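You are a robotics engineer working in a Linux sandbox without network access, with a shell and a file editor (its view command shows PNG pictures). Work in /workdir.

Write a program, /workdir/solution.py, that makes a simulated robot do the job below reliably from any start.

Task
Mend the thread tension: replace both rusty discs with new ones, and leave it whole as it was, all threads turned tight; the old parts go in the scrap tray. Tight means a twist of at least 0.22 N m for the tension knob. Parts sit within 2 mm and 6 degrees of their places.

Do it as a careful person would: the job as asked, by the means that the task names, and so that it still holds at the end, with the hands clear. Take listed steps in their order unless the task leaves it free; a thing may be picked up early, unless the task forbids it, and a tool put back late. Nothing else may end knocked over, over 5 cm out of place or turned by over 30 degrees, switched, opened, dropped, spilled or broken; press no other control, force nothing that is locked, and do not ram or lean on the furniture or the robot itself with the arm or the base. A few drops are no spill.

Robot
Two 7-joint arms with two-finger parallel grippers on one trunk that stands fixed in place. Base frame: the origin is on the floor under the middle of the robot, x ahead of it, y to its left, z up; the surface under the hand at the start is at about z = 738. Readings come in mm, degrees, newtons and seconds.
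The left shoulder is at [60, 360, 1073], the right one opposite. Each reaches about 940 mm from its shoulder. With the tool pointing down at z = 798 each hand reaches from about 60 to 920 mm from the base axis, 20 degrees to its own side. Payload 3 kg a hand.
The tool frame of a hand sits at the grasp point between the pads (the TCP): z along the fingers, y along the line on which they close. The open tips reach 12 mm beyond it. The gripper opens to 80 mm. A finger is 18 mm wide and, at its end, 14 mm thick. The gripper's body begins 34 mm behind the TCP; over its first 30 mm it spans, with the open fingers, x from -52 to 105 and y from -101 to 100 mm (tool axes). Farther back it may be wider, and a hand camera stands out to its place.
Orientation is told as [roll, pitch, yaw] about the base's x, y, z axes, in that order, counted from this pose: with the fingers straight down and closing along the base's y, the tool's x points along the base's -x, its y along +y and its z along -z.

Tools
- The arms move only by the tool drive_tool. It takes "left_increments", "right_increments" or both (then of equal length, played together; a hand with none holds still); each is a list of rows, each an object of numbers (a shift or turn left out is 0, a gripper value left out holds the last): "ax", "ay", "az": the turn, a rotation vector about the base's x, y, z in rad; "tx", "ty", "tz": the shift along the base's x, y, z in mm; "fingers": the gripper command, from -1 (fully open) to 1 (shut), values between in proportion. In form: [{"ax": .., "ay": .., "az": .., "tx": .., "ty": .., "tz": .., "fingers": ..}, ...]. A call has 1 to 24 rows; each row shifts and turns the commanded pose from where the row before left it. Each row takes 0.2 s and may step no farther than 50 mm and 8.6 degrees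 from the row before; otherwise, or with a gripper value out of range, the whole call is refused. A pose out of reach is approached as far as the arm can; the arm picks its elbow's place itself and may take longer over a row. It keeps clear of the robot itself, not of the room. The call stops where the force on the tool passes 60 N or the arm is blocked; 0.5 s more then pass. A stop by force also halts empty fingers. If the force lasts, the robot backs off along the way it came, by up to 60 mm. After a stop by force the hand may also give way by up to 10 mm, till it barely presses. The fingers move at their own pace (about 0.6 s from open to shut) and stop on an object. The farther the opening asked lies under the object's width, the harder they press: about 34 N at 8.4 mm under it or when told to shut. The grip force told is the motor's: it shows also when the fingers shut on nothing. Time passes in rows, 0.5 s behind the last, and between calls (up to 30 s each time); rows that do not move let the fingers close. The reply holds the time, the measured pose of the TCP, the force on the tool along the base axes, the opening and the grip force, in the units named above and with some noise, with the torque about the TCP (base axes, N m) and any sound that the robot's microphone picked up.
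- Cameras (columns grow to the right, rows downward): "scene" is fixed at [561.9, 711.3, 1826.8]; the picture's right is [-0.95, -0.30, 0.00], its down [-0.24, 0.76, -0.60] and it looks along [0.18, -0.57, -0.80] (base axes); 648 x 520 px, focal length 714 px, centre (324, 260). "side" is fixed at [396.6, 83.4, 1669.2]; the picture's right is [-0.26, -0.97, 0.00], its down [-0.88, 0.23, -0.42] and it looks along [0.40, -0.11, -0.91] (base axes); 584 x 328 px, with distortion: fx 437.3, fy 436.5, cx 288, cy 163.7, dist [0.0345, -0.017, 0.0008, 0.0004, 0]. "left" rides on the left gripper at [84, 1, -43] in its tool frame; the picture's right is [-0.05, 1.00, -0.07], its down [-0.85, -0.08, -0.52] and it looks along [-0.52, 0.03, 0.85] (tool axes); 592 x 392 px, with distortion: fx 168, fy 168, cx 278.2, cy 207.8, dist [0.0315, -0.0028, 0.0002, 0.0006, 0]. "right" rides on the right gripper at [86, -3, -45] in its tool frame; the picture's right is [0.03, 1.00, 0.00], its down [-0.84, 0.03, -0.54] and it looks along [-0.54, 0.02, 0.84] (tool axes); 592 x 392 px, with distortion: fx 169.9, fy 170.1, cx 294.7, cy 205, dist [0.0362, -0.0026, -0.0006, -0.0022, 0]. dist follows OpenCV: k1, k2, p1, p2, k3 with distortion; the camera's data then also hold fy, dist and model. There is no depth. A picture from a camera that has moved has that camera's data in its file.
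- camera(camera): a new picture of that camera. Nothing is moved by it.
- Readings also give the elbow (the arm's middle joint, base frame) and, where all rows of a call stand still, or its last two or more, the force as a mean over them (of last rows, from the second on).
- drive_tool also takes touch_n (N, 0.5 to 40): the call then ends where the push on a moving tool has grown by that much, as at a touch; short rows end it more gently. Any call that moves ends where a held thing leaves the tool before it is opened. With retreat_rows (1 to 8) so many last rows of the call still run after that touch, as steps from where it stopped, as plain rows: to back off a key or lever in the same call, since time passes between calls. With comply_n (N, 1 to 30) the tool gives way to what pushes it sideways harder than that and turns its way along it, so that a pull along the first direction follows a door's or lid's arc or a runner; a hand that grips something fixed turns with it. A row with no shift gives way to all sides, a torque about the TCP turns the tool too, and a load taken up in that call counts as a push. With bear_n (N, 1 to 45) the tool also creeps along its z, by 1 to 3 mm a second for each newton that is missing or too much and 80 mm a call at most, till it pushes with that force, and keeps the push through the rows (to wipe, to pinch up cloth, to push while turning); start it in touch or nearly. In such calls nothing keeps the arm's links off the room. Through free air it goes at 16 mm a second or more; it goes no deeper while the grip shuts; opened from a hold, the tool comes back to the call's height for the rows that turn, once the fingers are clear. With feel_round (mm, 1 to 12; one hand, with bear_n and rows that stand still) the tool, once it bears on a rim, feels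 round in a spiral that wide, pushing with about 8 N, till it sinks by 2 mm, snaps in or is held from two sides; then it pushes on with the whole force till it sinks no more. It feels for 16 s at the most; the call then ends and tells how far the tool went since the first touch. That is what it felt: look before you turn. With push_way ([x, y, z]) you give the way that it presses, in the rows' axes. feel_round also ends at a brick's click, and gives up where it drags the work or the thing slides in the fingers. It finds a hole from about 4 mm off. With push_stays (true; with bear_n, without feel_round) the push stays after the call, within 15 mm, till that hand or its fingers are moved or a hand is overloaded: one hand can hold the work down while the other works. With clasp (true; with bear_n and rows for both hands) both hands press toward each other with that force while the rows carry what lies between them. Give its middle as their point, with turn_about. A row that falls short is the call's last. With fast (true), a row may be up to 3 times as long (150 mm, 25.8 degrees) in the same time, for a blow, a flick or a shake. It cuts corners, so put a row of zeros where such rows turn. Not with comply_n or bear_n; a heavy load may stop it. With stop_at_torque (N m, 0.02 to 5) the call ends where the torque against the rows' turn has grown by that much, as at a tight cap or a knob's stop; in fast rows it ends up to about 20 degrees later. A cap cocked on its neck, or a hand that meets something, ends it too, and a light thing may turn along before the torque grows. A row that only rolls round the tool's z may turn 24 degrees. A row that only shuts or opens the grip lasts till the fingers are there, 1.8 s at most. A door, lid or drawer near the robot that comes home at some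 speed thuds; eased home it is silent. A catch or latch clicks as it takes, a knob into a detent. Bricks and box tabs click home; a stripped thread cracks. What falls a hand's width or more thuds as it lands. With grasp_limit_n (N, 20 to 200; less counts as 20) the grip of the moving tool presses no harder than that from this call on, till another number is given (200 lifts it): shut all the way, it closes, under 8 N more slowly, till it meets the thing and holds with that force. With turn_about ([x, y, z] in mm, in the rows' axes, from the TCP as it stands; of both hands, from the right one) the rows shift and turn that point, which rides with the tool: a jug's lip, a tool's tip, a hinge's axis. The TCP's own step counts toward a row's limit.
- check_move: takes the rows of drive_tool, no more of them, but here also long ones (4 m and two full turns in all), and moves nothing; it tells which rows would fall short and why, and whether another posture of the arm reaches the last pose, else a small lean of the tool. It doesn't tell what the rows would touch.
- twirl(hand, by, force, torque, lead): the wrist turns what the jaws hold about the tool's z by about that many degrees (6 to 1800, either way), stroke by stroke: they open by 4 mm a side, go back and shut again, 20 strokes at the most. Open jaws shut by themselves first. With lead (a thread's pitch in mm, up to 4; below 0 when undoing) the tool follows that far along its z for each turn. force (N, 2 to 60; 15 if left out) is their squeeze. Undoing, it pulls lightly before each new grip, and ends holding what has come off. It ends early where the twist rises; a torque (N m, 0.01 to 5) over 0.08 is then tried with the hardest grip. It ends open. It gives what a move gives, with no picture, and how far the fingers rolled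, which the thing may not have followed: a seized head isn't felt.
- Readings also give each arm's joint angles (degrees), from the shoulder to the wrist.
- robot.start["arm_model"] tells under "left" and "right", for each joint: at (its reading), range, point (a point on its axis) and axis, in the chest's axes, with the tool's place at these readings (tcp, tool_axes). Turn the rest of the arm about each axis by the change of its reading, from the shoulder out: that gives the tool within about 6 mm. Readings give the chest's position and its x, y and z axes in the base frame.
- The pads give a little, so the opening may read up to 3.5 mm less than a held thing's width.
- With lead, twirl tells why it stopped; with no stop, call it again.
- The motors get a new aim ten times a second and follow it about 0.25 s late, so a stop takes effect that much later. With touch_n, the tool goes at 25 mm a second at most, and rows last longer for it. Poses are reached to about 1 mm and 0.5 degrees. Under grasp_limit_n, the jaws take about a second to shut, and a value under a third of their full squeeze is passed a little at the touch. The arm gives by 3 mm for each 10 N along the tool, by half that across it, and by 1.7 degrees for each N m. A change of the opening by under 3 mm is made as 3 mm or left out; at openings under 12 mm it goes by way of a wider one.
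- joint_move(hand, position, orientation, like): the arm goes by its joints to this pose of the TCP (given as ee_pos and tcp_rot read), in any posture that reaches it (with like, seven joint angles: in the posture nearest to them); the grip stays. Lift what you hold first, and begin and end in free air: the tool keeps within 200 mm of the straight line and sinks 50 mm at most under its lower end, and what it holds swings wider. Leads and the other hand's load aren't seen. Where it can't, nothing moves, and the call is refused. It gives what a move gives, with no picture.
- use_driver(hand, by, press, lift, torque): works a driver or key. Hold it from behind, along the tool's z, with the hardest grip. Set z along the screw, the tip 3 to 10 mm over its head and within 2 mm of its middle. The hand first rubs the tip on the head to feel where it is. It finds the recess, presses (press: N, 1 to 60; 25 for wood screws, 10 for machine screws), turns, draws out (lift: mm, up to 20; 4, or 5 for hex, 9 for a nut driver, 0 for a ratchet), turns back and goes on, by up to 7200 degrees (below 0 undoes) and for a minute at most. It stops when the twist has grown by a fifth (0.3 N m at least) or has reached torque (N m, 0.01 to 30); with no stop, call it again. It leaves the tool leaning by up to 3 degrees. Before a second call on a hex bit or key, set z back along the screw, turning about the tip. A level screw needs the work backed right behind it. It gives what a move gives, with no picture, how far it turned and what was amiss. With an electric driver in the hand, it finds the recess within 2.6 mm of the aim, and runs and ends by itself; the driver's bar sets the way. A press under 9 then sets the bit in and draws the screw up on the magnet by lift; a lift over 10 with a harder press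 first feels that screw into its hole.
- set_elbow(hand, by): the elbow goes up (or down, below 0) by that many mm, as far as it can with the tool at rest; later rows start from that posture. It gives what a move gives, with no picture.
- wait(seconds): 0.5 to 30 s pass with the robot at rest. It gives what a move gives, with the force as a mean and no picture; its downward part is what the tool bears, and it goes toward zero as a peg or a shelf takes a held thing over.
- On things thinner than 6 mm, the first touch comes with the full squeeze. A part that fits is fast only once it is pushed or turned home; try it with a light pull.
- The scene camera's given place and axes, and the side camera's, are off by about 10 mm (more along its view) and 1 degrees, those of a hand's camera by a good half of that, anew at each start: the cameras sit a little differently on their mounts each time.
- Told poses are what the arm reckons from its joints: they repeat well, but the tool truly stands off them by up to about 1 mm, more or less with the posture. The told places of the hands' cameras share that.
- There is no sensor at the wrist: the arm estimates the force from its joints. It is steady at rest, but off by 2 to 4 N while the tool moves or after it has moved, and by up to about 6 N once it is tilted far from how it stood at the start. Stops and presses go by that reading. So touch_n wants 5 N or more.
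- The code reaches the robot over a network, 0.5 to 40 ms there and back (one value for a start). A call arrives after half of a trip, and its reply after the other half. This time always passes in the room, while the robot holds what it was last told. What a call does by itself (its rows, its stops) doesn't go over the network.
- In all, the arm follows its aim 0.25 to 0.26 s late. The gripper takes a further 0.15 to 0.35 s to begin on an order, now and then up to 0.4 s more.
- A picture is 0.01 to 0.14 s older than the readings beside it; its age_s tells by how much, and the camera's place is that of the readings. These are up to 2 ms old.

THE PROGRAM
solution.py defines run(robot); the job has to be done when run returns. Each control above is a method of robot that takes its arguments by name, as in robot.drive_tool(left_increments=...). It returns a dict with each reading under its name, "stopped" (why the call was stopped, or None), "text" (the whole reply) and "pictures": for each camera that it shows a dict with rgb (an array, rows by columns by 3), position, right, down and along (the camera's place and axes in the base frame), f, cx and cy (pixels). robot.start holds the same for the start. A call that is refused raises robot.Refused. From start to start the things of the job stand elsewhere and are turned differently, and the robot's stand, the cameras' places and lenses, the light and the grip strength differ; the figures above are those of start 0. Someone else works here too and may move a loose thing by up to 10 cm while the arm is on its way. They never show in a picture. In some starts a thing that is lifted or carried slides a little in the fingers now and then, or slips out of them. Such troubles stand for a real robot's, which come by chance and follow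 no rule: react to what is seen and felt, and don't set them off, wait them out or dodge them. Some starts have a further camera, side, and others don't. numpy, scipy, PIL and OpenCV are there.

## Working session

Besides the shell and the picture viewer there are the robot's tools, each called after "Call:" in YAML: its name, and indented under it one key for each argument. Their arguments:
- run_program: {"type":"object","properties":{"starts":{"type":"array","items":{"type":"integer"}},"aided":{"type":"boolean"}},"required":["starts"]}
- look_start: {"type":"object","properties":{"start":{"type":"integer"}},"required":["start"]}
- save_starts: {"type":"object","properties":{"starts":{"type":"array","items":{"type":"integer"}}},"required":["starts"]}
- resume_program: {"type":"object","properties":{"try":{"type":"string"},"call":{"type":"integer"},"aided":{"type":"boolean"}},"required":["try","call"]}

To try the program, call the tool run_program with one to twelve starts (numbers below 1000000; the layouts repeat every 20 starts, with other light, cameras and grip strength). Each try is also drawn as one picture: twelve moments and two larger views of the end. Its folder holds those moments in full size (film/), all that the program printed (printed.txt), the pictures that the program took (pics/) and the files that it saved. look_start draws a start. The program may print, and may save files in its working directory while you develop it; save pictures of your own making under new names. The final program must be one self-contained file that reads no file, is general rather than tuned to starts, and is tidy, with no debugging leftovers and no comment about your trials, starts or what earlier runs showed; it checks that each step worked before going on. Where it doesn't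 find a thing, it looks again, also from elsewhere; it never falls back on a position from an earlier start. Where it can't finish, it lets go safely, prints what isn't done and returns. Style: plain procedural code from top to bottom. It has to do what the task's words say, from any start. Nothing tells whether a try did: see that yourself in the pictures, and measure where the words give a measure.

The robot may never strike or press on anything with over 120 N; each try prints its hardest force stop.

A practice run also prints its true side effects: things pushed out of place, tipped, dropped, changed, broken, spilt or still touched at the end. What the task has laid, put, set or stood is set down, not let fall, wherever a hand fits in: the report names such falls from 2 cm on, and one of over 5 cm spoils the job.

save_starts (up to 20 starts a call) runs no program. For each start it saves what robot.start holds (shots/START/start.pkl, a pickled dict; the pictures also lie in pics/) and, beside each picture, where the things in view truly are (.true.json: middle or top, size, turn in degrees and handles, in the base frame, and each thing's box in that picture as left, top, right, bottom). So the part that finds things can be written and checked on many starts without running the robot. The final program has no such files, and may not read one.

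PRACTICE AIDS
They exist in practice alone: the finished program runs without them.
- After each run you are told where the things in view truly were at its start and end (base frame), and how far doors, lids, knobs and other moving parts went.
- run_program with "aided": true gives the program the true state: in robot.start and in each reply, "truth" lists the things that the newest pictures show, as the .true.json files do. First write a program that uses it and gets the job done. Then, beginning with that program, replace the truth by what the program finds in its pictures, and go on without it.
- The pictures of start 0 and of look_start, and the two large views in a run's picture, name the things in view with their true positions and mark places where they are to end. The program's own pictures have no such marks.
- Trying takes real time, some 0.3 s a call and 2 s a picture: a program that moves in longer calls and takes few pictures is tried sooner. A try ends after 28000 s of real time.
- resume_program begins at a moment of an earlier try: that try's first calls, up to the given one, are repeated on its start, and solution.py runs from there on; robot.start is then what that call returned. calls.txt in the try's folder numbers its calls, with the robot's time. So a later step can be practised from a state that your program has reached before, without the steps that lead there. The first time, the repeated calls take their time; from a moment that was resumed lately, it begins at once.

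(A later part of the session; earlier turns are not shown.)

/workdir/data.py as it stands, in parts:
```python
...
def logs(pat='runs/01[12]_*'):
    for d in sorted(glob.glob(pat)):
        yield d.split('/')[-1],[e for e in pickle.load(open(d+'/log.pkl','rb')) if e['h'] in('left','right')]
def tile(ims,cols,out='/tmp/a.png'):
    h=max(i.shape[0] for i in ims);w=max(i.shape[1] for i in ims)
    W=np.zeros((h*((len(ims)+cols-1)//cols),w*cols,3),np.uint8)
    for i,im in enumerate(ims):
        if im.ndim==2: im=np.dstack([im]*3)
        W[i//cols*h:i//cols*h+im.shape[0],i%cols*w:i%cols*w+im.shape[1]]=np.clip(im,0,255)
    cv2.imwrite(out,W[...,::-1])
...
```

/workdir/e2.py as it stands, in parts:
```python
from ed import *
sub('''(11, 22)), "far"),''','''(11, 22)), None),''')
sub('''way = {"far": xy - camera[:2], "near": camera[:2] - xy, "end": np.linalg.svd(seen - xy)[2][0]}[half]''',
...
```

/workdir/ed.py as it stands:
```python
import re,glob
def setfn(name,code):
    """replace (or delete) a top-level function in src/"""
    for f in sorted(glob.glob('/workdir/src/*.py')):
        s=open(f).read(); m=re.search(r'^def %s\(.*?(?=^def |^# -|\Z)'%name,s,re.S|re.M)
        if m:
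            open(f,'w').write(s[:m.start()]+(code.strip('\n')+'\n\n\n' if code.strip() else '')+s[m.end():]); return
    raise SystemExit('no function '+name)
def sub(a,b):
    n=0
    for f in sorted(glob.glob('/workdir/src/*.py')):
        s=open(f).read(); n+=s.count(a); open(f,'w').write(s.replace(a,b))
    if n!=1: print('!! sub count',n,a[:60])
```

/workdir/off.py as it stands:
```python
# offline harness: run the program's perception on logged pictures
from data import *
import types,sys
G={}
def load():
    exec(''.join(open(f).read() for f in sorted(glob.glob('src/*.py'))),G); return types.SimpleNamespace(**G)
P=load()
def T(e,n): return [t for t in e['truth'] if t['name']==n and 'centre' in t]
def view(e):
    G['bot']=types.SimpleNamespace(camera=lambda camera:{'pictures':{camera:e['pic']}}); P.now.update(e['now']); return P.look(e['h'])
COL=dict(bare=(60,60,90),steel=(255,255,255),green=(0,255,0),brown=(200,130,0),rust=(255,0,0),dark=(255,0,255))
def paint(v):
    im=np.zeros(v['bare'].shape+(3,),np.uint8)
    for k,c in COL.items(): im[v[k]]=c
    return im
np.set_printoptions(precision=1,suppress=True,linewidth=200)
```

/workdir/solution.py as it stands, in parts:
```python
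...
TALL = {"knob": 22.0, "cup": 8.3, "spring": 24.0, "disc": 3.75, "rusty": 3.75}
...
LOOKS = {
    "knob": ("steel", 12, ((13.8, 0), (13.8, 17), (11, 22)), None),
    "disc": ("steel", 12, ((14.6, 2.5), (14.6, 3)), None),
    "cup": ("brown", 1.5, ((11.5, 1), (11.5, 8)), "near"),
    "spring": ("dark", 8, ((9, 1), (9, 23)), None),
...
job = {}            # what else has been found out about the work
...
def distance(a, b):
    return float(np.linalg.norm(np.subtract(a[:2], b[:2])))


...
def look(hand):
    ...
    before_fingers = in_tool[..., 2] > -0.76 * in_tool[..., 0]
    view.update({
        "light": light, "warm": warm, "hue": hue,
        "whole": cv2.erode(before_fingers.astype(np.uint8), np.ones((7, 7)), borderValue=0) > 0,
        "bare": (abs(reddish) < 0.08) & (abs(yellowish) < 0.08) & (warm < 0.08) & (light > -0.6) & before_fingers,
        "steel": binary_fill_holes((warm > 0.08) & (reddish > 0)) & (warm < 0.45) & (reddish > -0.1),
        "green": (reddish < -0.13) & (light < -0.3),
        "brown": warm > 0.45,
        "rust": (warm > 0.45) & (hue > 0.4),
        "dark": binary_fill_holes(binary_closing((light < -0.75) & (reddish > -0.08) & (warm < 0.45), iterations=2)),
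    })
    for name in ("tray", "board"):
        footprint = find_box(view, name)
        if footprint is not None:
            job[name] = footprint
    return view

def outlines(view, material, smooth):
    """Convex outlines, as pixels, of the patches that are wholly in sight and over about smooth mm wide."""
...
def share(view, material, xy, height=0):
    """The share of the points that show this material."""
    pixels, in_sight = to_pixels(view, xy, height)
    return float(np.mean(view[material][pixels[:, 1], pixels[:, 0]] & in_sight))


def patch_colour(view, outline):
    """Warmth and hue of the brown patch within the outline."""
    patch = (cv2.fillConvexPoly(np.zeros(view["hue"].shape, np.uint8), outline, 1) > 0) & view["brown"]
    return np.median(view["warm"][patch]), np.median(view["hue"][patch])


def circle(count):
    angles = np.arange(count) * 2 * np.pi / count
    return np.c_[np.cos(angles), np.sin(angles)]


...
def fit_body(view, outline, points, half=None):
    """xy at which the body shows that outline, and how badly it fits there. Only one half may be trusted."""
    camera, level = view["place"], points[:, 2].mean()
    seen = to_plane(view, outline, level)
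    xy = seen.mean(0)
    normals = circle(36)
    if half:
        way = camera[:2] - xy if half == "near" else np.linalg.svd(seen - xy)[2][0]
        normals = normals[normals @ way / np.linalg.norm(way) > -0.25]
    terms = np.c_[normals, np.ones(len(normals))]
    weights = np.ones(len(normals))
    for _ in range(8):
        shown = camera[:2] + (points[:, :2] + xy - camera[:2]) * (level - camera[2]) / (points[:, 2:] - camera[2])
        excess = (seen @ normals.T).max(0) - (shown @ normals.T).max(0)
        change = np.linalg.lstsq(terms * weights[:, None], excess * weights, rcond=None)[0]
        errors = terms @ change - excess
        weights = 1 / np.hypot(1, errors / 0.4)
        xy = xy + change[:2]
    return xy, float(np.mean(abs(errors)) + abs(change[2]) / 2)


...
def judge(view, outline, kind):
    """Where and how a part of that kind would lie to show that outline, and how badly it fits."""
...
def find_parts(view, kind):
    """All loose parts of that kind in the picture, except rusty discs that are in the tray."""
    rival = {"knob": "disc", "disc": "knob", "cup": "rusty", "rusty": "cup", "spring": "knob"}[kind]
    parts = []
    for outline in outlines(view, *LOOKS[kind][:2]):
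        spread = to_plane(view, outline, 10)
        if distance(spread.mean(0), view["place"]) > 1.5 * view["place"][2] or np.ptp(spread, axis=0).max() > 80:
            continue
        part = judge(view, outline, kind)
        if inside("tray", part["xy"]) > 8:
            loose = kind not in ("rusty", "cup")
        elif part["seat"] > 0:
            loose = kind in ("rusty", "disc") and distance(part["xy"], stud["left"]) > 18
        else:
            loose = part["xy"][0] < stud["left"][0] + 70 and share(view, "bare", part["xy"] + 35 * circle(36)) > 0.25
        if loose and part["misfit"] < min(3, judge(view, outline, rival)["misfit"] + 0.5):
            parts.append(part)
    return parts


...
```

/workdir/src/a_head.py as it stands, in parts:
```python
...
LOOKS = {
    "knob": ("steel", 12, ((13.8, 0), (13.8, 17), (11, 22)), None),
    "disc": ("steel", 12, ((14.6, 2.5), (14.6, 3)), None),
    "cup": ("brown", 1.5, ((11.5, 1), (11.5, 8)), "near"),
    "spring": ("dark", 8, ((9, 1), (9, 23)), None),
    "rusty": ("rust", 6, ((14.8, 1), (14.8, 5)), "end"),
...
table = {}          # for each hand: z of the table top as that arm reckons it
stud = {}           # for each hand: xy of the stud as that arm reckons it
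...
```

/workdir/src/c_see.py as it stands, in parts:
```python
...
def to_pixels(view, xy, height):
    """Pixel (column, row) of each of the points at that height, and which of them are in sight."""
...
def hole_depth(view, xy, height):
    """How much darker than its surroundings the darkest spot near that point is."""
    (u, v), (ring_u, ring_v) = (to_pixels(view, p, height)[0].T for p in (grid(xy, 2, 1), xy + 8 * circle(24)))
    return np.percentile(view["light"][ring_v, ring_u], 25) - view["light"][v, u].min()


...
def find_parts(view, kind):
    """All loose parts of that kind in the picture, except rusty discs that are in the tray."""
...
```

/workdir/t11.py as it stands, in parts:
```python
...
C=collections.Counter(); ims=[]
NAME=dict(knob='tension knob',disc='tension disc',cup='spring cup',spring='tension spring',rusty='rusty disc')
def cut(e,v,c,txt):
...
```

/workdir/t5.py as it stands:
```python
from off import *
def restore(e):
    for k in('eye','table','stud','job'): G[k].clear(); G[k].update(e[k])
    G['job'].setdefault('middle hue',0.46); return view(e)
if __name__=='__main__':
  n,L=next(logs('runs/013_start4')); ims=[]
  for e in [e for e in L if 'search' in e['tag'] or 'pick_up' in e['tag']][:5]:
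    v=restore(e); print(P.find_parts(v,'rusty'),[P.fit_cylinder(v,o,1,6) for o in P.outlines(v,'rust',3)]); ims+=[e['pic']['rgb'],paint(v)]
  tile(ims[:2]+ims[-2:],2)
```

View /tmp/a.png

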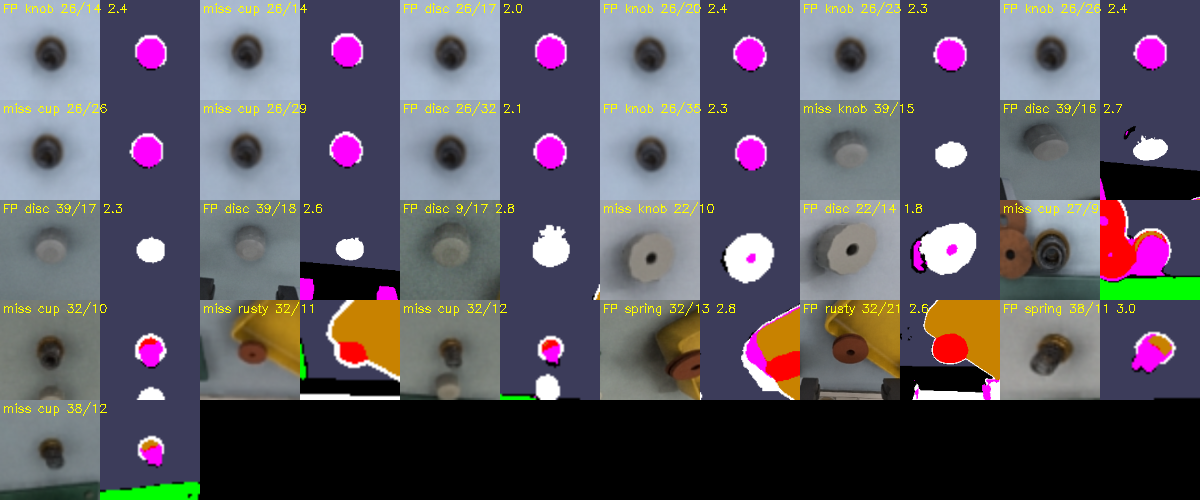

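```bash
cd /workdir && cat > e4.py <<'E'
from ed import *
sub('''(11, 22)), None),''','''(11, 22)), "far"),''')
sub('''    if half:
        way = camera[:2] - xy if half == "near" else np.linalg.svd(seen - xy)[2][0]''',
'''    if half == "end" or (half and distance(xy, camera) > 0.2 * camera[2]):
        way = {"near": camera[:2] - xy, "far": xy - camera[:2], "end": np.linalg.svd(seen - xy)[2][0]}[half]''')
sub('"cup": ("brown", 1.5, (','"cup": ("brass", 1.5, (')
sub('''        "rust": (warm''','''        "brass": (warm > 0.45) | ((warm > 55 / view["place"][2]) & (light < -0.5)),
        "rust": (warm''')
setfn('patch_colour','''
def patch_colour(view, outline):
    """Warmth and hue of the warmer half of the patch within the outline."""
    patch = cv2.fillConvexPoly(np.zeros(view["hue"].shape, np.uint8), outline, 1) > 0
    patch &= view["warm"] >= min(0.45, np.median(view["warm"][patch]))
    return np.median(view["warm"][patch]), np.median(view["hue"][patch])
''')
sub('''    rival = {"knob": "disc", "disc": "knob", "cup": "rusty", "rusty": "cup", "spring": "knob"}[kind]
''','''    rival = {"disc": "knob", "cup": "rusty", "rusty": "cup"}.get(kind, kind)
''')
sub('''        if loose and part["misfit"] < min(3, judge(view, outline, rival)["misfit"] + 0.5):''',
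'''        if kind in ("knob", "disc") and share(view, "dark", part["xy"] + 7 * circle(12), part["seat"] + TALL[kind]) > 0.7:
            continue
        if loose and part["misfit"] < min(2.5, judge(view, outline, rival)["misfit"] + 1):''')
E
python e4.py; python t11.py 'runs/01[56]_*'; cat src/*.py dev_log.py > solution.py
```

```text
[(('cup', 'hit'), 71), (('cup', 'miss'), 9), (('disc', 'FP'), 1), (('disc', 'hit'), 140), (('disc', 'miss'), 5), (('knob', 'FP'), 27), (('knob', 'hit'), 83), (('rusty', 'FP'), 2), (('rusty', 'hit'), 29), (('rusty', 'miss'), 4), (('spring', 'hit'), 12), (('spring', 'miss'), 5)]
53
```

View /tmp/a.png

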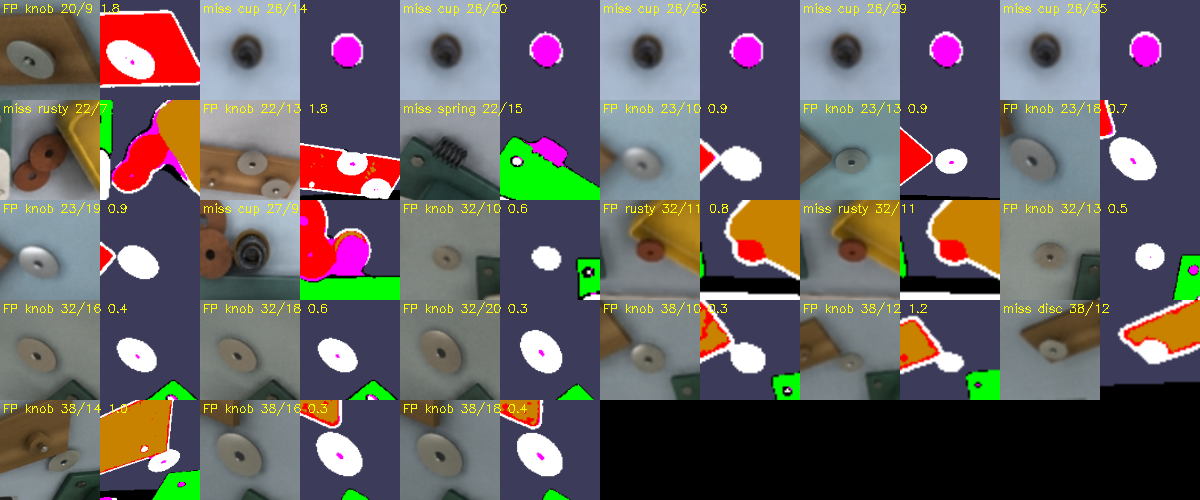

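```bash
cd /workdir && python - <<'E'
from ed import *
sub('min(2.5, judge','min(3, judge')
from t5 import *
n,L=next(logs('runs/015_start26')); e=L[14]; v=restore(e); print(v['place'],P.job.get('middle hue'),T(e,'spring cup')[0]['centre'])
for o in P.outlines(v,'brass',1.5): print(P.judge(v,o,'cup'),P.patch_colour(v,o),P.judge(v,o,'rusty')['misfit'])
E
cat src/*.py dev_log.py > solution.py
```

```text
[483.7  19.1 282.1] 0.46 [534.0, 13.0, 735.0]
{'xy': array([532. ,   9.8]), 'seat': 0, 'misfit': np.float32(3.01509), 'upright': True, 'heading': None} (np.float32(0.26624274), np.float32(0.50726086)) 4.592341796844254
{'xy': array([ 556.8, -174.6]), 'seat': np.float64(9.063324538258573), 'misfit': 17.076167495576016, 'upright': True, 'heading': None} (np.float32(0.6443851), np.float32(0.42373374)) 14.389425
```

Call:
run_program:
  starts: [25,34,37,40,41,51]
  aided: true

```text
start 25: the program ran to its end; ended at 551 s after 335 calls; force stops 0; side effects: none; picture: runs/017_start25/film.png
truly, at the start (base frame, mm): tension disc middle [640.0, -269.0, 767.0], turned -65.0 degrees; tension disc middle [636.0, -335.0, 767.0], turned 93.0 degrees; spring cup middle [668.0, -106.0, 814.0], turned -96.0 degrees; tension spring middle [668.0, -106.0, 826.0], turned -96.0 degrees; tension knob middle [668.0, -106.0, 849.0], turned 157.0 degrees; rusty disc middle [668.0, -106.0, 804.0], turned -96.0 degrees; rusty disc middle [668.0, -106.0, 808.0], turned -96.0 degrees; scrap tray top [633.0, 74.0, 750.0], turned -112.0 degrees; peg board middle [638.0, -302.0, 759.0], turned -93.0 degrees; scrap tray middle [633.0, 74.0, 759.0], turned -112.0 degrees
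truly, at the end (base frame, mm): tension disc middle [668.0, -105.0, 804.0], turned -66.0 degrees; tension disc middle [668.0, -106.0, 808.0], turned 94.0 degrees; spring cup middle [668.0, -106.0, 814.0], turned -98.0 degrees; tension spring middle [668.0, -106.0, 826.0], turned -98.0 degrees; tension knob middle [668.0, -106.0, 849.0], turned -113.0 degrees; rusty disc middle [641.0, 70.0, 752.0], turned -96.0 degrees; rusty disc middle [642.0, 70.0, 756.0], turned -97.0 degrees; scrap tray top [633.0, 75.0, 750.0], turned -112.0 degrees; peg board middle [638.0, -304.0, 759.0], turned -93.0 degrees

start 34: the program ran to its end; ended at 740 s after 495 calls; force stops 0; side effects: none; picture: runs/017_start34/film.png
truly, at the start (base frame, mm): tension disc middle [590.0, -239.0, 761.0], turned -129.0 degrees; tension disc middle [556.0, -301.0, 761.0], turned 86.0 degrees; spring cup middle [616.0, 22.0, 813.0], turned -89.0 degrees; tension spring middle [616.0, 22.0, 825.0], turned -89.0 degrees; tension knob middle [616.0, 22.0, 852.0], turned 58.0 degrees; rusty disc middle [616.0, 22.0, 802.0], turned -89.0 degrees; rusty disc middle [616.0, 22.0, 806.0], turned -89.0 degrees; scrap tray top [482.0, 229.0, 742.0], turned -58.0 degrees; scrap tray middle [482.0, 229.0, 751.0], turned -58.0 degrees; peg board middle [573.0, -270.0, 753.0], turned -118.0 degrees; leaflet middle [820.0, -75.0, 881.0], turned -81.0 degrees
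truly, at the end (base frame, mm): 
Not done: the knob was not found or could not be picked up

start 37: the program ran to its end; ended at 639 s after 394 calls; force stops 0; side effects: none; picture: runs/017_start37/film.png
truly, at the start (base frame, mm): tension disc middle [674.0, -162.0, 761.0], turned 63.0 degrees; tension disc middle [633.0, -221.0, 761.0], turned 82.0 degrees; spring cup middle [672.0, -31.0, 814.0], turned -97.0 degrees; tension spring middle [672.0, -31.0, 827.0], turned -97.0 degrees; tension knob middle [672.0, -31.0, 853.0], turned -50.0 degrees; rusty disc middle [672.0, -31.0, 803.0], turned -97.0 degrees; rusty disc middle [672.0, -31.0, 807.0], turned -97.0 degrees; scrap tray top [753.0, 173.0, 742.0], turned -46.0 degrees; peg board middle [654.0, -192.0, 752.0], turned -124.0 degrees; scrap tray middle [753.0, 173.0, 750.0], turned -46.0 degrees; leaflet middle [897.0, -153.0, 869.0], turned -83.0 degrees
truly, at the end (base frame, mm): tension disc middle [672.0, -30.0, 803.0], turned 63.0 degrees; tension disc middle [672.0, -30.0, 807.0], turned 82.0 degrees; spring cup middle [672.0, -30.0, 813.0], turned -97.0 degrees; tension spring middle [672.0, -30.0, 826.0], turned -97.0 degrees; tension knob middle [672.0, -31.0, 852.0], turned -120.0 degrees; rusty disc middle [744.0, 165.0, 744.0], turned -97.0 degrees; rusty disc middle [750.0, 165.0, 748.0], turned -97.0 degrees; scrap tray top [754.0, 173.0, 742.0], turned -46.0 degrees

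start 40: the program ran to its end; ended at 872 s after 544 calls; force stops 0; side effects: none; picture: runs/017_start40/film.png
truly, at the start (base frame, mm): tension disc middle [782.0, -177.0, 759.0], turned -93.0 degrees; tension disc middle [790.0, -243.0, 759.0], turned 113.0 degrees; spring cup middle [770.0, 14.0, 806.0], turned -103.0 degrees; tension spring middle [770.0, 14.0, 818.0], turned -103.0 degrees; tension knob middle [770.0, 14.0, 841.0], turned 68.0 degrees; rusty disc middle [770.0, 14.0, 796.0], turned -103.0 degrees; rusty disc middle [770.0, 14.0, 800.0], turned -103.0 degrees; scrap tray top [761.0, 198.0, 742.0], turned -133.0 degrees; peg board middle [786.0, -210.0, 751.0], turned -83.0 degrees; scrap tray middle [761.0, 198.0, 750.0], turned -133.0 degrees
truly, at the end (base frame, mm): tension disc middle [770.0, 14.0, 796.0], turned -93.0 degrees; tension disc middle [770.0, 14.0, 800.0], turned 113.0 degrees; spring cup middle [771.0, 14.0, 806.0], turned -105.0 degrees; tension spring middle [771.0, 14.0, 818.0], turned -105.0 degrees; tension knob middle [580.0, 98.0, 753.0], turned 162.0 degrees; rusty disc middle [766.0, 200.0, 744.0], turned -103.0 degrees; rusty disc middle [766.0, 200.0, 747.0], turned -102.0 degrees; scrap tray top [762.0, 197.0, 742.0], turned -133.0 degrees; ratchet strap middle [389.0, -793.0, 753.0], turned -103.0 degrees
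Not done: the knob was not found or could not be picked up

start 41: the program ran to its end; ended at 841 s after 535 calls; force stops 0; side effects: none; picture: runs/017_start41/film.png
truly, at the start (base frame, mm): tension disc middle [834.0, -202.0, 756.0], turned -64.0 degrees; tension disc middle [846.0, -269.0, 756.0], turned -71.0 degrees; spring cup middle [782.0, 11.0, 805.0], turned -76.0 degrees; tension spring middle [782.0, 11.0, 818.0], turned -76.0 degrees; tension knob middle [782.0, 11.0, 843.0], turned 109.0 degrees; rusty disc middle [782.0, 11.0, 795.0], turned -76.0 degrees; rusty disc middle [782.0, 11.0, 799.0], turned -76.0 degrees; scrap tray top [706.0, 194.0, 739.0], turned -43.0 degrees; scrap tray middle [706.0, 194.0, 747.0], turned -43.0 degrees
truly, at the end (base frame, mm): tension disc middle [837.0, -155.0, 737.0], turned -77.0 degrees; tension disc middle [783.0, 11.0, 795.0], turned -69.0 degrees; spring cup middle [592.0, 11.0, 739.0], turned -74.0 degrees; tension spring middle [592.0, 11.0, 752.0], turned -72.0 degrees; tension knob middle [594.0, 91.0, 746.0], turned -161.0 degrees; rusty disc middle [704.0, 188.0, 741.0], turned -75.0 degrees; rusty disc middle [704.0, 190.0, 745.0], turned -77.0 degrees; scrap tray top [707.0, 195.0, 739.0], turned -43.0 degrees
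Not done: the disc was not found or could not be picked up

start 51: the program ran to its end; ended at 394 s after 227 calls; force stops 0; side effects: none; picture: runs/017_start51/film.png
truly, at the start (base frame, mm): tension disc middle [792.0, -107.0, 761.0], turned 67.0 degrees; tension disc middle [773.0, -179.0, 761.0], turned 73.0 degrees; spring cup middle [783.0, 101.0, 814.0], turned -86.0 degrees; tension spring middle [783.0, 101.0, 828.0], turned -86.0 degrees; tension knob middle [783.0, 101.0, 854.0], turned -86.0 degrees; rusty disc middle [783.0, 101.0, 803.0], turned -86.0 degrees; rusty disc middle [783.0, 101.0, 807.0], turned -86.0 degrees; scrap tray top [652.0, 355.0, 741.0], turned -81.0 degrees; scrap tray middle [652.0, 355.0, 749.0], turned -81.0 degrees; peg board middle [783.0, -143.0, 752.0], turned -105.0 degrees
truly, at the end (base frame, mm): tension disc middle [783.0, 101.0, 803.0], turned 68.0 degrees; tension disc middle [773.0, -179.0, 761.0], turned 73.0 degrees; spring cup middle [594.0, 101.0, 742.0], turned -85.0 degrees; tension spring middle [594.0, 101.0, 755.0], turned -86.0 degrees; tension knob middle [593.0, 181.0, 749.0], turned -168.0 degrees; rusty disc middle [659.0, 355.0, 743.0], turned -85.0 degrees; rusty disc middle [659.0, 355.0, 747.0], turned -85.0 degrees; scrap tray top [652.0, 354.0, 741.0], turned -81.0 degrees; scrap tray middle [652.0, 354.0, 749.0], turned -81.0 degrees
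Not done: the disc was not found or could not be picked up
```

```bash
cd /workdir && f(){ grep -E '\* (find_parts|grip_yaw|pick_up|fetch|thread_on|probe|tighten|screw_on)|# pic.*look_closely|left the' runs/017_start$1/trace.txt | sed 's/({view}, /(/; s/seat:0 //g; s/misfit/mf/g' | cut -c1-210; }; echo 34; f 34 | grep -A14 -m1 '(knob) ->'; echo 40; f 40 | grep -A14 -m1 '(knob) ->'; echo 41; f 41 | grep -A24 -m1 '(disc) ->'; echo 51;  f 51 | tail -9; echo; grep -E 'tighten|turn_a' runs/017_start25/trace.txt | cut -c1-170; tail -8 runs/017_start25/trace.txt | grep '\*'
```

```text
34
429.9 * find_parts (knob) -> ({xy:[426.9 103.3] mf:0.98 upright:True heading:None})
433.0 # pic 23 left look_closely<fetch<fit n_disc[616,22,802] n_disc[616,22,806] ng_cup[616,22,813] spring[616,22,825] n_knob[426,102,750] y_disc[483,232,745] y_disc[482,232,749] p_tray[482,228,751] _board[573,
433.0 * find_parts (knob) -> ()
435.9 * find_parts (knob) -> ({xy:[426.2 103.4] mf:0.73 upright:True heading:None})
437.9 * find_parts (knob) -> ({xy:[426.4 103.6] mf:0.48 upright:True heading:None})
441.0 * find_parts (knob) -> ()
443.3 * find_parts (knob) -> ({xy:[426.3 103.8] mf:0.93 upright:True heading:None})
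450.6 * find_parts (knob) -> ()
453.0 * find_parts (knob) -> ({xy:[421.8  95.3] mf:1.38 upright:True heading:None})
461.1 # pic 30 left look_closely<fetch<fit n_disc[616,22,802] n_disc[616,22,806] ng_cup[616,22,813] spring[616,22,825] n_knob[426,102,750] y_disc[483,232,745] y_disc[482,232,749] p_tray[482,228,751] _board[573,
461.1 * find_parts (knob) -> ({xy:[426.8 102.6] mf:0.48 upright:False heading:None})
461.1 * grip_yaw (left, {view}, knob, {xy:[426.8 102.6] mf:0.48 upright:False heading:None}, 17) -> 0
470.4 * pick_up (left, knob, {xy:[426.8 102.6] mf:0.48 upright:False heading:None}, 0, 17) -> [  2.1   0.  -17.6]
489.3 * find_parts (knob) -> ({xy:[439.8 134.1] mf:0.43 upright:False heading:None})
493.1 # pic 33 left look_closely<fetch<fit
40
472.4 * find_parts (knob) -> ({xy:[581.7  93.7] mf:0.47 upright:True heading:None})
475.3 # pic 28 left look_closely<fetch<fit n_disc[770,14,796] n_disc[770,14,800] ng_cup[771,14,806] spring[771,14,818] n_knob[580,94,749] y_disc[766,200,744] y_disc[766,200,747] p_tray[762,197,750] _board[786,-
475.3 * find_parts (knob) -> ({xy:[582.2  94. ] mf:0.22 upright:False heading:None})
475.3 * grip_yaw (left, {view}, knob, {xy:[582.2  94. ] mf:0.22 upright:False heading:None}, 17) -> 0
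484.7 * pick_up (left, knob, {xy:[582.2  94. ] mf:0.22 upright:False heading:None}, 0, 17) -> [  3.2   0.  -18.7]
504.1 * find_parts (knob) -> ({xy:[583.5  90.8] mf:1.08 upright:True heading:None})
507.8 # pic 31 left look_closely<fetch<fit n_disc[770,14,796] n_disc[770,14,800] ng_cup[771,14,806] spring[771,14,818] n_knob[579,91,753]90 y_disc[766,200,744] y_disc[766,200,747] p_tray[762,197,750] _board[786
507.8 * find_parts (knob) -> ({xy:[581.3  91.9] mf:1.04 upright:False heading:70})
507.8 * grip_yaw (left, {view}, knob, {xy:[581.3  91.9] mf:1.04 upright:False heading:70}, 17) -> 70
518.4 * pick_up (left, knob, {xy:[581.3  91.9] mf:1.04 upright:False heading:70}, 70, 17) -> [  1.8   0.  -18.9]
540.3 * find_parts (knob) -> ({xy:[587.3  93.1] mf:0.51 upright:False heading:None})
544.0 # pic 34 left look_closely<fetch<fit n_disc[770,14,796] n_disc[770,14,800] ng_cup[771,14,806] spring[771,14,818] n_knob[584,93,749]180 y_disc[766,200,744] y_disc[766,200,747] p_tray[762,197,750] _board[78
544.0 * find_parts (knob) -> ({xy:[586.1  93.4] mf:0.56 upright:False heading:None})
544.0 * grip_yaw (left, {view}, knob, {xy:[586.1  93.4] mf:0.56 upright:False heading:None}, 17) -> 0
554.7 * pick_up (left, knob, {xy:[586.1  93.4] mf:0.56 upright:False heading:None}, 0, 17) -> [  2.6   0.  -18.8]
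41
284.2 * find_parts (disc) -> ({xy:[ 844.9 -270.1] seat:19.79 mf:1.955833 upright:True heading:None}, {xy:[ 833.5 -203.5] seat:19.79 mf:1.0301284 upright:True heading:None})
287.0 # pic 18 right look_closely<fetch<fit n_disc[834,-202,756] n_disc[846,-269,756] ng_cup[592,11,739] spring[592,11,752] n_knob[594,91,746] y_disc[704,188,741] y_disc[704,190,745] _board[840,-236,749] p_tray
287.0 * find_parts (disc) -> ({xy:[ 846.8 -270.4] seat:19.79 mf:1.08 upright:True heading:None}, {xy:[ 834.8 -203.4] seat:19.79 mf:0.55 upright:True heading:None})
287.0 * grip_yaw (right, {view}, disc, {xy:[ 834.8 -203.4] seat:19.79 mf:0.55 upright:True heading:None}, 5) -> 0
294.4 * pick_up (right, disc, {xy:[ 834.8 -203.4] seat:19.79 mf:0.55 upright:True heading:None}, 0, 5) -> [  0.8   0.  -10.1]
294.4 * fetch (disc, {left:2 right:5}) -> (right, [  0.8   0.  -10.1])
297.0   r travel<carry<fit 12 [ 823.  -157.1  153.4] e [  41.  -167.8    0. ] [-0.2, -5.0, -0.1] F [0.6, -1.3, -0.2] Tz 0.12 g 0.0 heard: thud STOP stopped in row 3 (right hand): the held thing left the tool; t
317.0 * probe (left) -> 57.70
325.0 * find_parts (disc) -> ({xy:[ 845.  -270.1] seat:19.79 mf:1.6725168 upright:True heading:None}, {xy:[ 828.9 -165.8] mf:1.56 upright:True heading:None})
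327.7 # pic 20 right look_closely<fetch<fit n_disc[827,-166,743]24 n_disc[846,-269,756] ng_cup[592,11,739] spring[592,11,752] n_knob[594,91,746] y_disc[704,188,741] y_disc[704,190,745] _board[840,-236,749]
327.7 * find_parts (disc) -> ({xy:[ 846.  -270.3] seat:19.79 mf:0.48 upright:True heading:None}, {xy:[ 829.3 -163.5] mf:2.80 upright:True heading:None})
327.7 * grip_yaw (right, {view}, disc, {xy:[ 846.  -270.3] seat:19.79 mf:0.48 upright:True heading:None}, 5) -> 0
334.6 * pick_up (right, disc, {xy:[ 846.  -270.3] seat:19.79 mf:0.48 upright:True heading:None}, 0, 5) -> [ 0.2  0.  -9.2]
334.6 * fetch (disc, {left:2 right:5}) -> (right, [ 0.2  0.  -9.2])
346.3 * thread_on (right, [ 0.2  0.  -9.2]) -> True
369.1 * probe (left) -> 61.70
378.0 * find_parts (disc) -> ({xy:[ 828.6 -165.6] mf:1.69 upright:True heading:None})
380.7 # pic 22 right look_closely<fetch<fit n_disc[827,-166,743]24 n_disc[783,11,795] ng_cup[592,11,739] spring[592,11,752] n_knob[594,91,746] y_disc[704,188,741] y_disc[704,190,745] _board[840,-236,749] p_tray
380.7 * find_parts (disc) -> ({xy:[ 832.3 -166.8] mf:2.36 upright:True heading:None})
380.7 * grip_yaw (right, {view}, disc, {xy:[ 832.3 -166.8] mf:2.36 upright:True heading:None}, 5) -> 0
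384.0 * pick_up (right, disc, {xy:[ 832.3 -166.8] mf:2.36 upright:True heading:None}, 0, 5) -> None
386.4 * find_parts (disc) -> ({xy:[ 829.8 -166.7] mf:1.47 upright:True heading:None})
389.1 * find_parts (disc) -> ()
398.2 * find_parts (disc) -> ()
401.3 * find_parts (disc) -> ()
51
334.7 * thread_on (right, [ 3.3  0.  -9.4]) -> True
358.0 * probe (left) -> 67.90
365.3 * find_parts (disc) -> ()
367.9 * find_parts (disc) -> ()
376.2 * find_parts (disc) -> ()
379.4 * find_parts (disc) -> ()
387.3 * find_parts (disc) -> ()
391.2 * find_parts (disc) -> ()
391.2 * fetch (disc, {left:0 right:24}) -> None

528.3   r turn_a_little<tighten<screw_on 3 [ 667.6 -105.6  105.1] e [-0.2  0.7 -0.2] [0.0, -0.1, 85.8] F [1.1, 0.9, -0.3] Tz 0.01 g 39.5
529.4   r turn_a_little<tighten<screw_on 3 [ 667.6 -105.8  104.9] e [-0.2  0.5 -0.4] [0.0, -0.1, 81.7] F [1.0, 0.0, 1.8] Tz -0.21 g 39.5
530.5   r turn_a_little<tighten<screw_on 3 [ 667.6 -105.9  104.9] e [-0.2  0.3 -0.4] [0.0, -0.1, 77.8] F [0.8, -0.2, 2.4] Tz -0.18 g 39.5
531.7   r turn_a_little<tighten<screw_on 3 [ 667.6 -106.   104.8] e [-0.2  0.2 -0.5] [0.0, -0.1, 74.0] F [0.7, 0.3, 2.9] Tz -0.12 g 39.5
533.2   r set_fingers<tighten<screw_on 3 [ 668.  -106.1  104.8] e [ 0.2  0.2 -0.5] [0.1, -0.1, 74.0] F [-0.8, -0.4, 3.2] Tz 0.08 g 27.6
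534.4   r turn_a_little<tighten<screw_on 3 [ 668.  -106.1  104.8] e [ 0.2  0.2 -0.5] [0.1, 0.0, 69.8] F [-0.4, -1.1, 3.4] Tz 0.23 g 27.6
535.5   r turn_a_little<tighten<screw_on 3 [ 668.  -106.1  104.8] e [ 0.2  0.2 -0.5] [0.0, 0.0, 66.2] F [0.2, -1.4, 3.0] Tz 0.21 g 27.6
536.6   r turn_a_little<tighten<screw_on 3 [ 668.  -106.1  104.8] e [ 0.2  0.2 -0.5] [0.0, 0.0, 62.4] F [2.5, 0.9, 0.8] Tz -0.15 g 27.6
537.8   r turn_a_little<tighten<screw_on 3 [ 668.1 -106.   104.7] e [ 0.3  0.2 -0.6] [0.0, 0.1, 58.3] F [-0.1, -0.3, 2.7] Tz 0.36 g 27.6
538.9   r turn_a_little<tighten<screw_on 3 [ 668.1 -106.1  104.7] e [ 0.3  0.2 -0.6] [0.0, 0.2, 54.3] F [-0.3, -0.5, 1.6] Tz 0.42 g 27.6
538.9 * tighten (right) -> True
541.6 * screw_on (right) -> True
547.6 * probe (right) -> 112.70
551.3 * end {scale:1.00 knob top:113.30} {left:[ 82.3   3.  -43.8] right:[ 87.2   5.4 -38.5]} {left:746.80 right:746.30} {right:[ 667.8 -106.2] left:[ 667.8 -106.2]}
```

```bash
cd /workdir && cat > t12.py <<'E'
from t5 import *
def show(run,idx,kind,name,which=0,half=60,size=150):
    n,L=next(logs('runs/'+run)); out=[]
    for i in idx:
        e=L[i]; v=restore(e); h=e['h']
        ts=[t for t in T(e,name) if P.distance(t['centre'],P.stud[h])>10]
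        if not ts: continue
        c=np.array(ts[which]['centre'],float)-[0,0,P.table[h]]
        px,ok=P.to_pixels(v,np.array([c[:2]]),c[2]); u,w=px[0]; r=int(half*170/v['place'][2])
        f=lambda im:cv2.resize(np.pad(im,((r,r),(r,r),(0,0)))[w:w+2*r,u:u+2*r],(size,size))
        out.append(lab(np.hstack([f(e['pic']['rgb']),f(paint(v))]),f'{n[9:]}/{i}'))
        for o in P.outlines(v,*P.LOOKS[kind][:2]):
            p=P.judge(v,o,kind)
            if P.distance(p['xy'],c)<30: print(n,i,c,p['xy'],'seat %.0f mf %.2f'%(p['seat'],p['misfit']),p['upright'],p['heading'],'hole %.2f'%P.hole_depth(v,p['xy'],p['seat']+P.TALL[kind]*P.job['scale']),'knob %.2f'%P.judge(v,o,'knob')['misfit'],'bare %.2f'%P.share(v,'bare',p['xy']+35*P.circle(36)),len(P.find_parts(v,kind)))
    return out
if __name__=='__main__':
    tile(show('017_start34',[23,30],'knob','tension knob')+show('017_start40',[28,31,34,37],'knob','tension knob')+show('017_start41',[22,23,24,28,29,30],'disc','tension disc')+show('017_start51',[-6,-5,-2,-1],'disc','tension disc'),4)
E
python t12.py; grep -A6 '^380.7 \* grip_yaw' runs/017_start41/trace.txt | cut -c1-220
```

```text
017_start34 30 [426.  102.   10.5] [426.8 102.6] seat 0 mf 0.48 False None hole 0.42 knob 0.48 bare 0.67 1
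017_start40 28 [580.   94.   10.8] [582.2  94. ] seat 0 mf 0.22 False None hole 0.36 knob 0.22 bare 0.83 1
017_start40 31 [579.   91.   14.8] [581.3  91.9] seat 0 mf 1.04 False 70 hole -0.05 knob 1.04 bare 0.78 1
017_start40 34 [584.   93.   10.8] [586.1  93.4] seat 0 mf 0.56 False None hole 2.54 knob 0.56 bare 0.78 1
017_start40 37 [577.   98.   14.8] [578.7  98.7] seat 0 mf 0.99 False -110 hole -0.08 knob 0.99 bare 0.78 1
017_start41 22 [ 827.  -166.     7.4] [ 832.3 -166.8] seat 0 mf 2.36 True None hole 1.24 knob 1.41 bare 0.58 1
017_start41 23 [ 827.  -166.     7.4] [ 829.8 -166.7] seat 0 mf 1.47 True None hole 0.95 knob 1.55 bare 0.61 1
017_start41 24 [ 827.  -166.     7.4] [ 832.3 -168.2] seat 0 mf 3.26 True None hole 0.34 knob 0.45 bare 0.56 0
017_start41 29 [ 827.  -166.     7.4] [ 832.6 -166.7] seat 0 mf 2.31 True None hole 1.21 knob 1.56 bare 0.58 1
017_start41 30 [ 827.  -165.     7.4] [ 829.8 -166.1] seat 0 mf 1.41 True None hole 0.93 knob 1.47 bare 0.61 1
017_start51 -6 [ 773.  -179.    23.4] [ 773.2 -180. ] seat 21 mf 2.73 True None hole 0.15 knob 1.19 bare 0.08 0
017_start51 -5 [ 773.  -179.    23.4] [ 770.3 -179.3] seat 21 mf 2.75 True None hole 0.21 knob 1.69 bare 0.08 0
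017_start51 -2 [ 773.  -179.    23.4] [ 772.6 -179.6] seat 21 mf 3.69 True None hole 0.09 knob 1.51 bare 0.11 0
380.7 * grip_yaw (right, {view}, disc, {xy:[ 832.3 -166.8] seat:0 misfit:2.36 upright:True heading:None}, 5) -> 0
381.6   r pick_up<fetch<fit 1 [ 831.5 -166.5   79.9] e [-0.1  0.3 -0.1] [0.0, -5.1, -0.3] F [0.9, 0.6, 1.6] Tz 0.1 g 45.8
382.4   r pick_up<fetch<fit 1 [ 831.6 -166.5   52.1] e [0.  0.3 0.1] [0.0, -5.1, -0.3] F [0.6, 0.6, 0.1] Tz -0.01 g 45.8
384.0   r pick_up<fetch<fit 6 [ 831.4 -166.8   39. ] e [-0.2 -0.  17. ] [-0.1, -5.1, -0.3] F [0.1, 0.5, 1.0] Tz 0.01 g 45.8 STOP stopped in row 5 (right hand): the force on the tool changed by as muc
384.0 * pick_up (right, disc, {xy:[ 832.3 -166.8] seat:0 misfit:2.36 upright:True heading:None}, 0, 5) -> None
385.1   r travel<search<fetch 3 [ 831.7 -167.   152.7] e [ 0.3 -0.2 -0.7] [0.0, -5.1, -0.3] F [-0.4, 0.5, 0.0] Tz 0.08 g 45.8
386.4   r travel<search<fetch 4 [ 802.3 -166.6  153.1] e [ 0.   0.2 -0.3] [0.0, -0.2, 0.2] F [0.6, -0.8, 0.0] Tz 0.14 g 59.8
```

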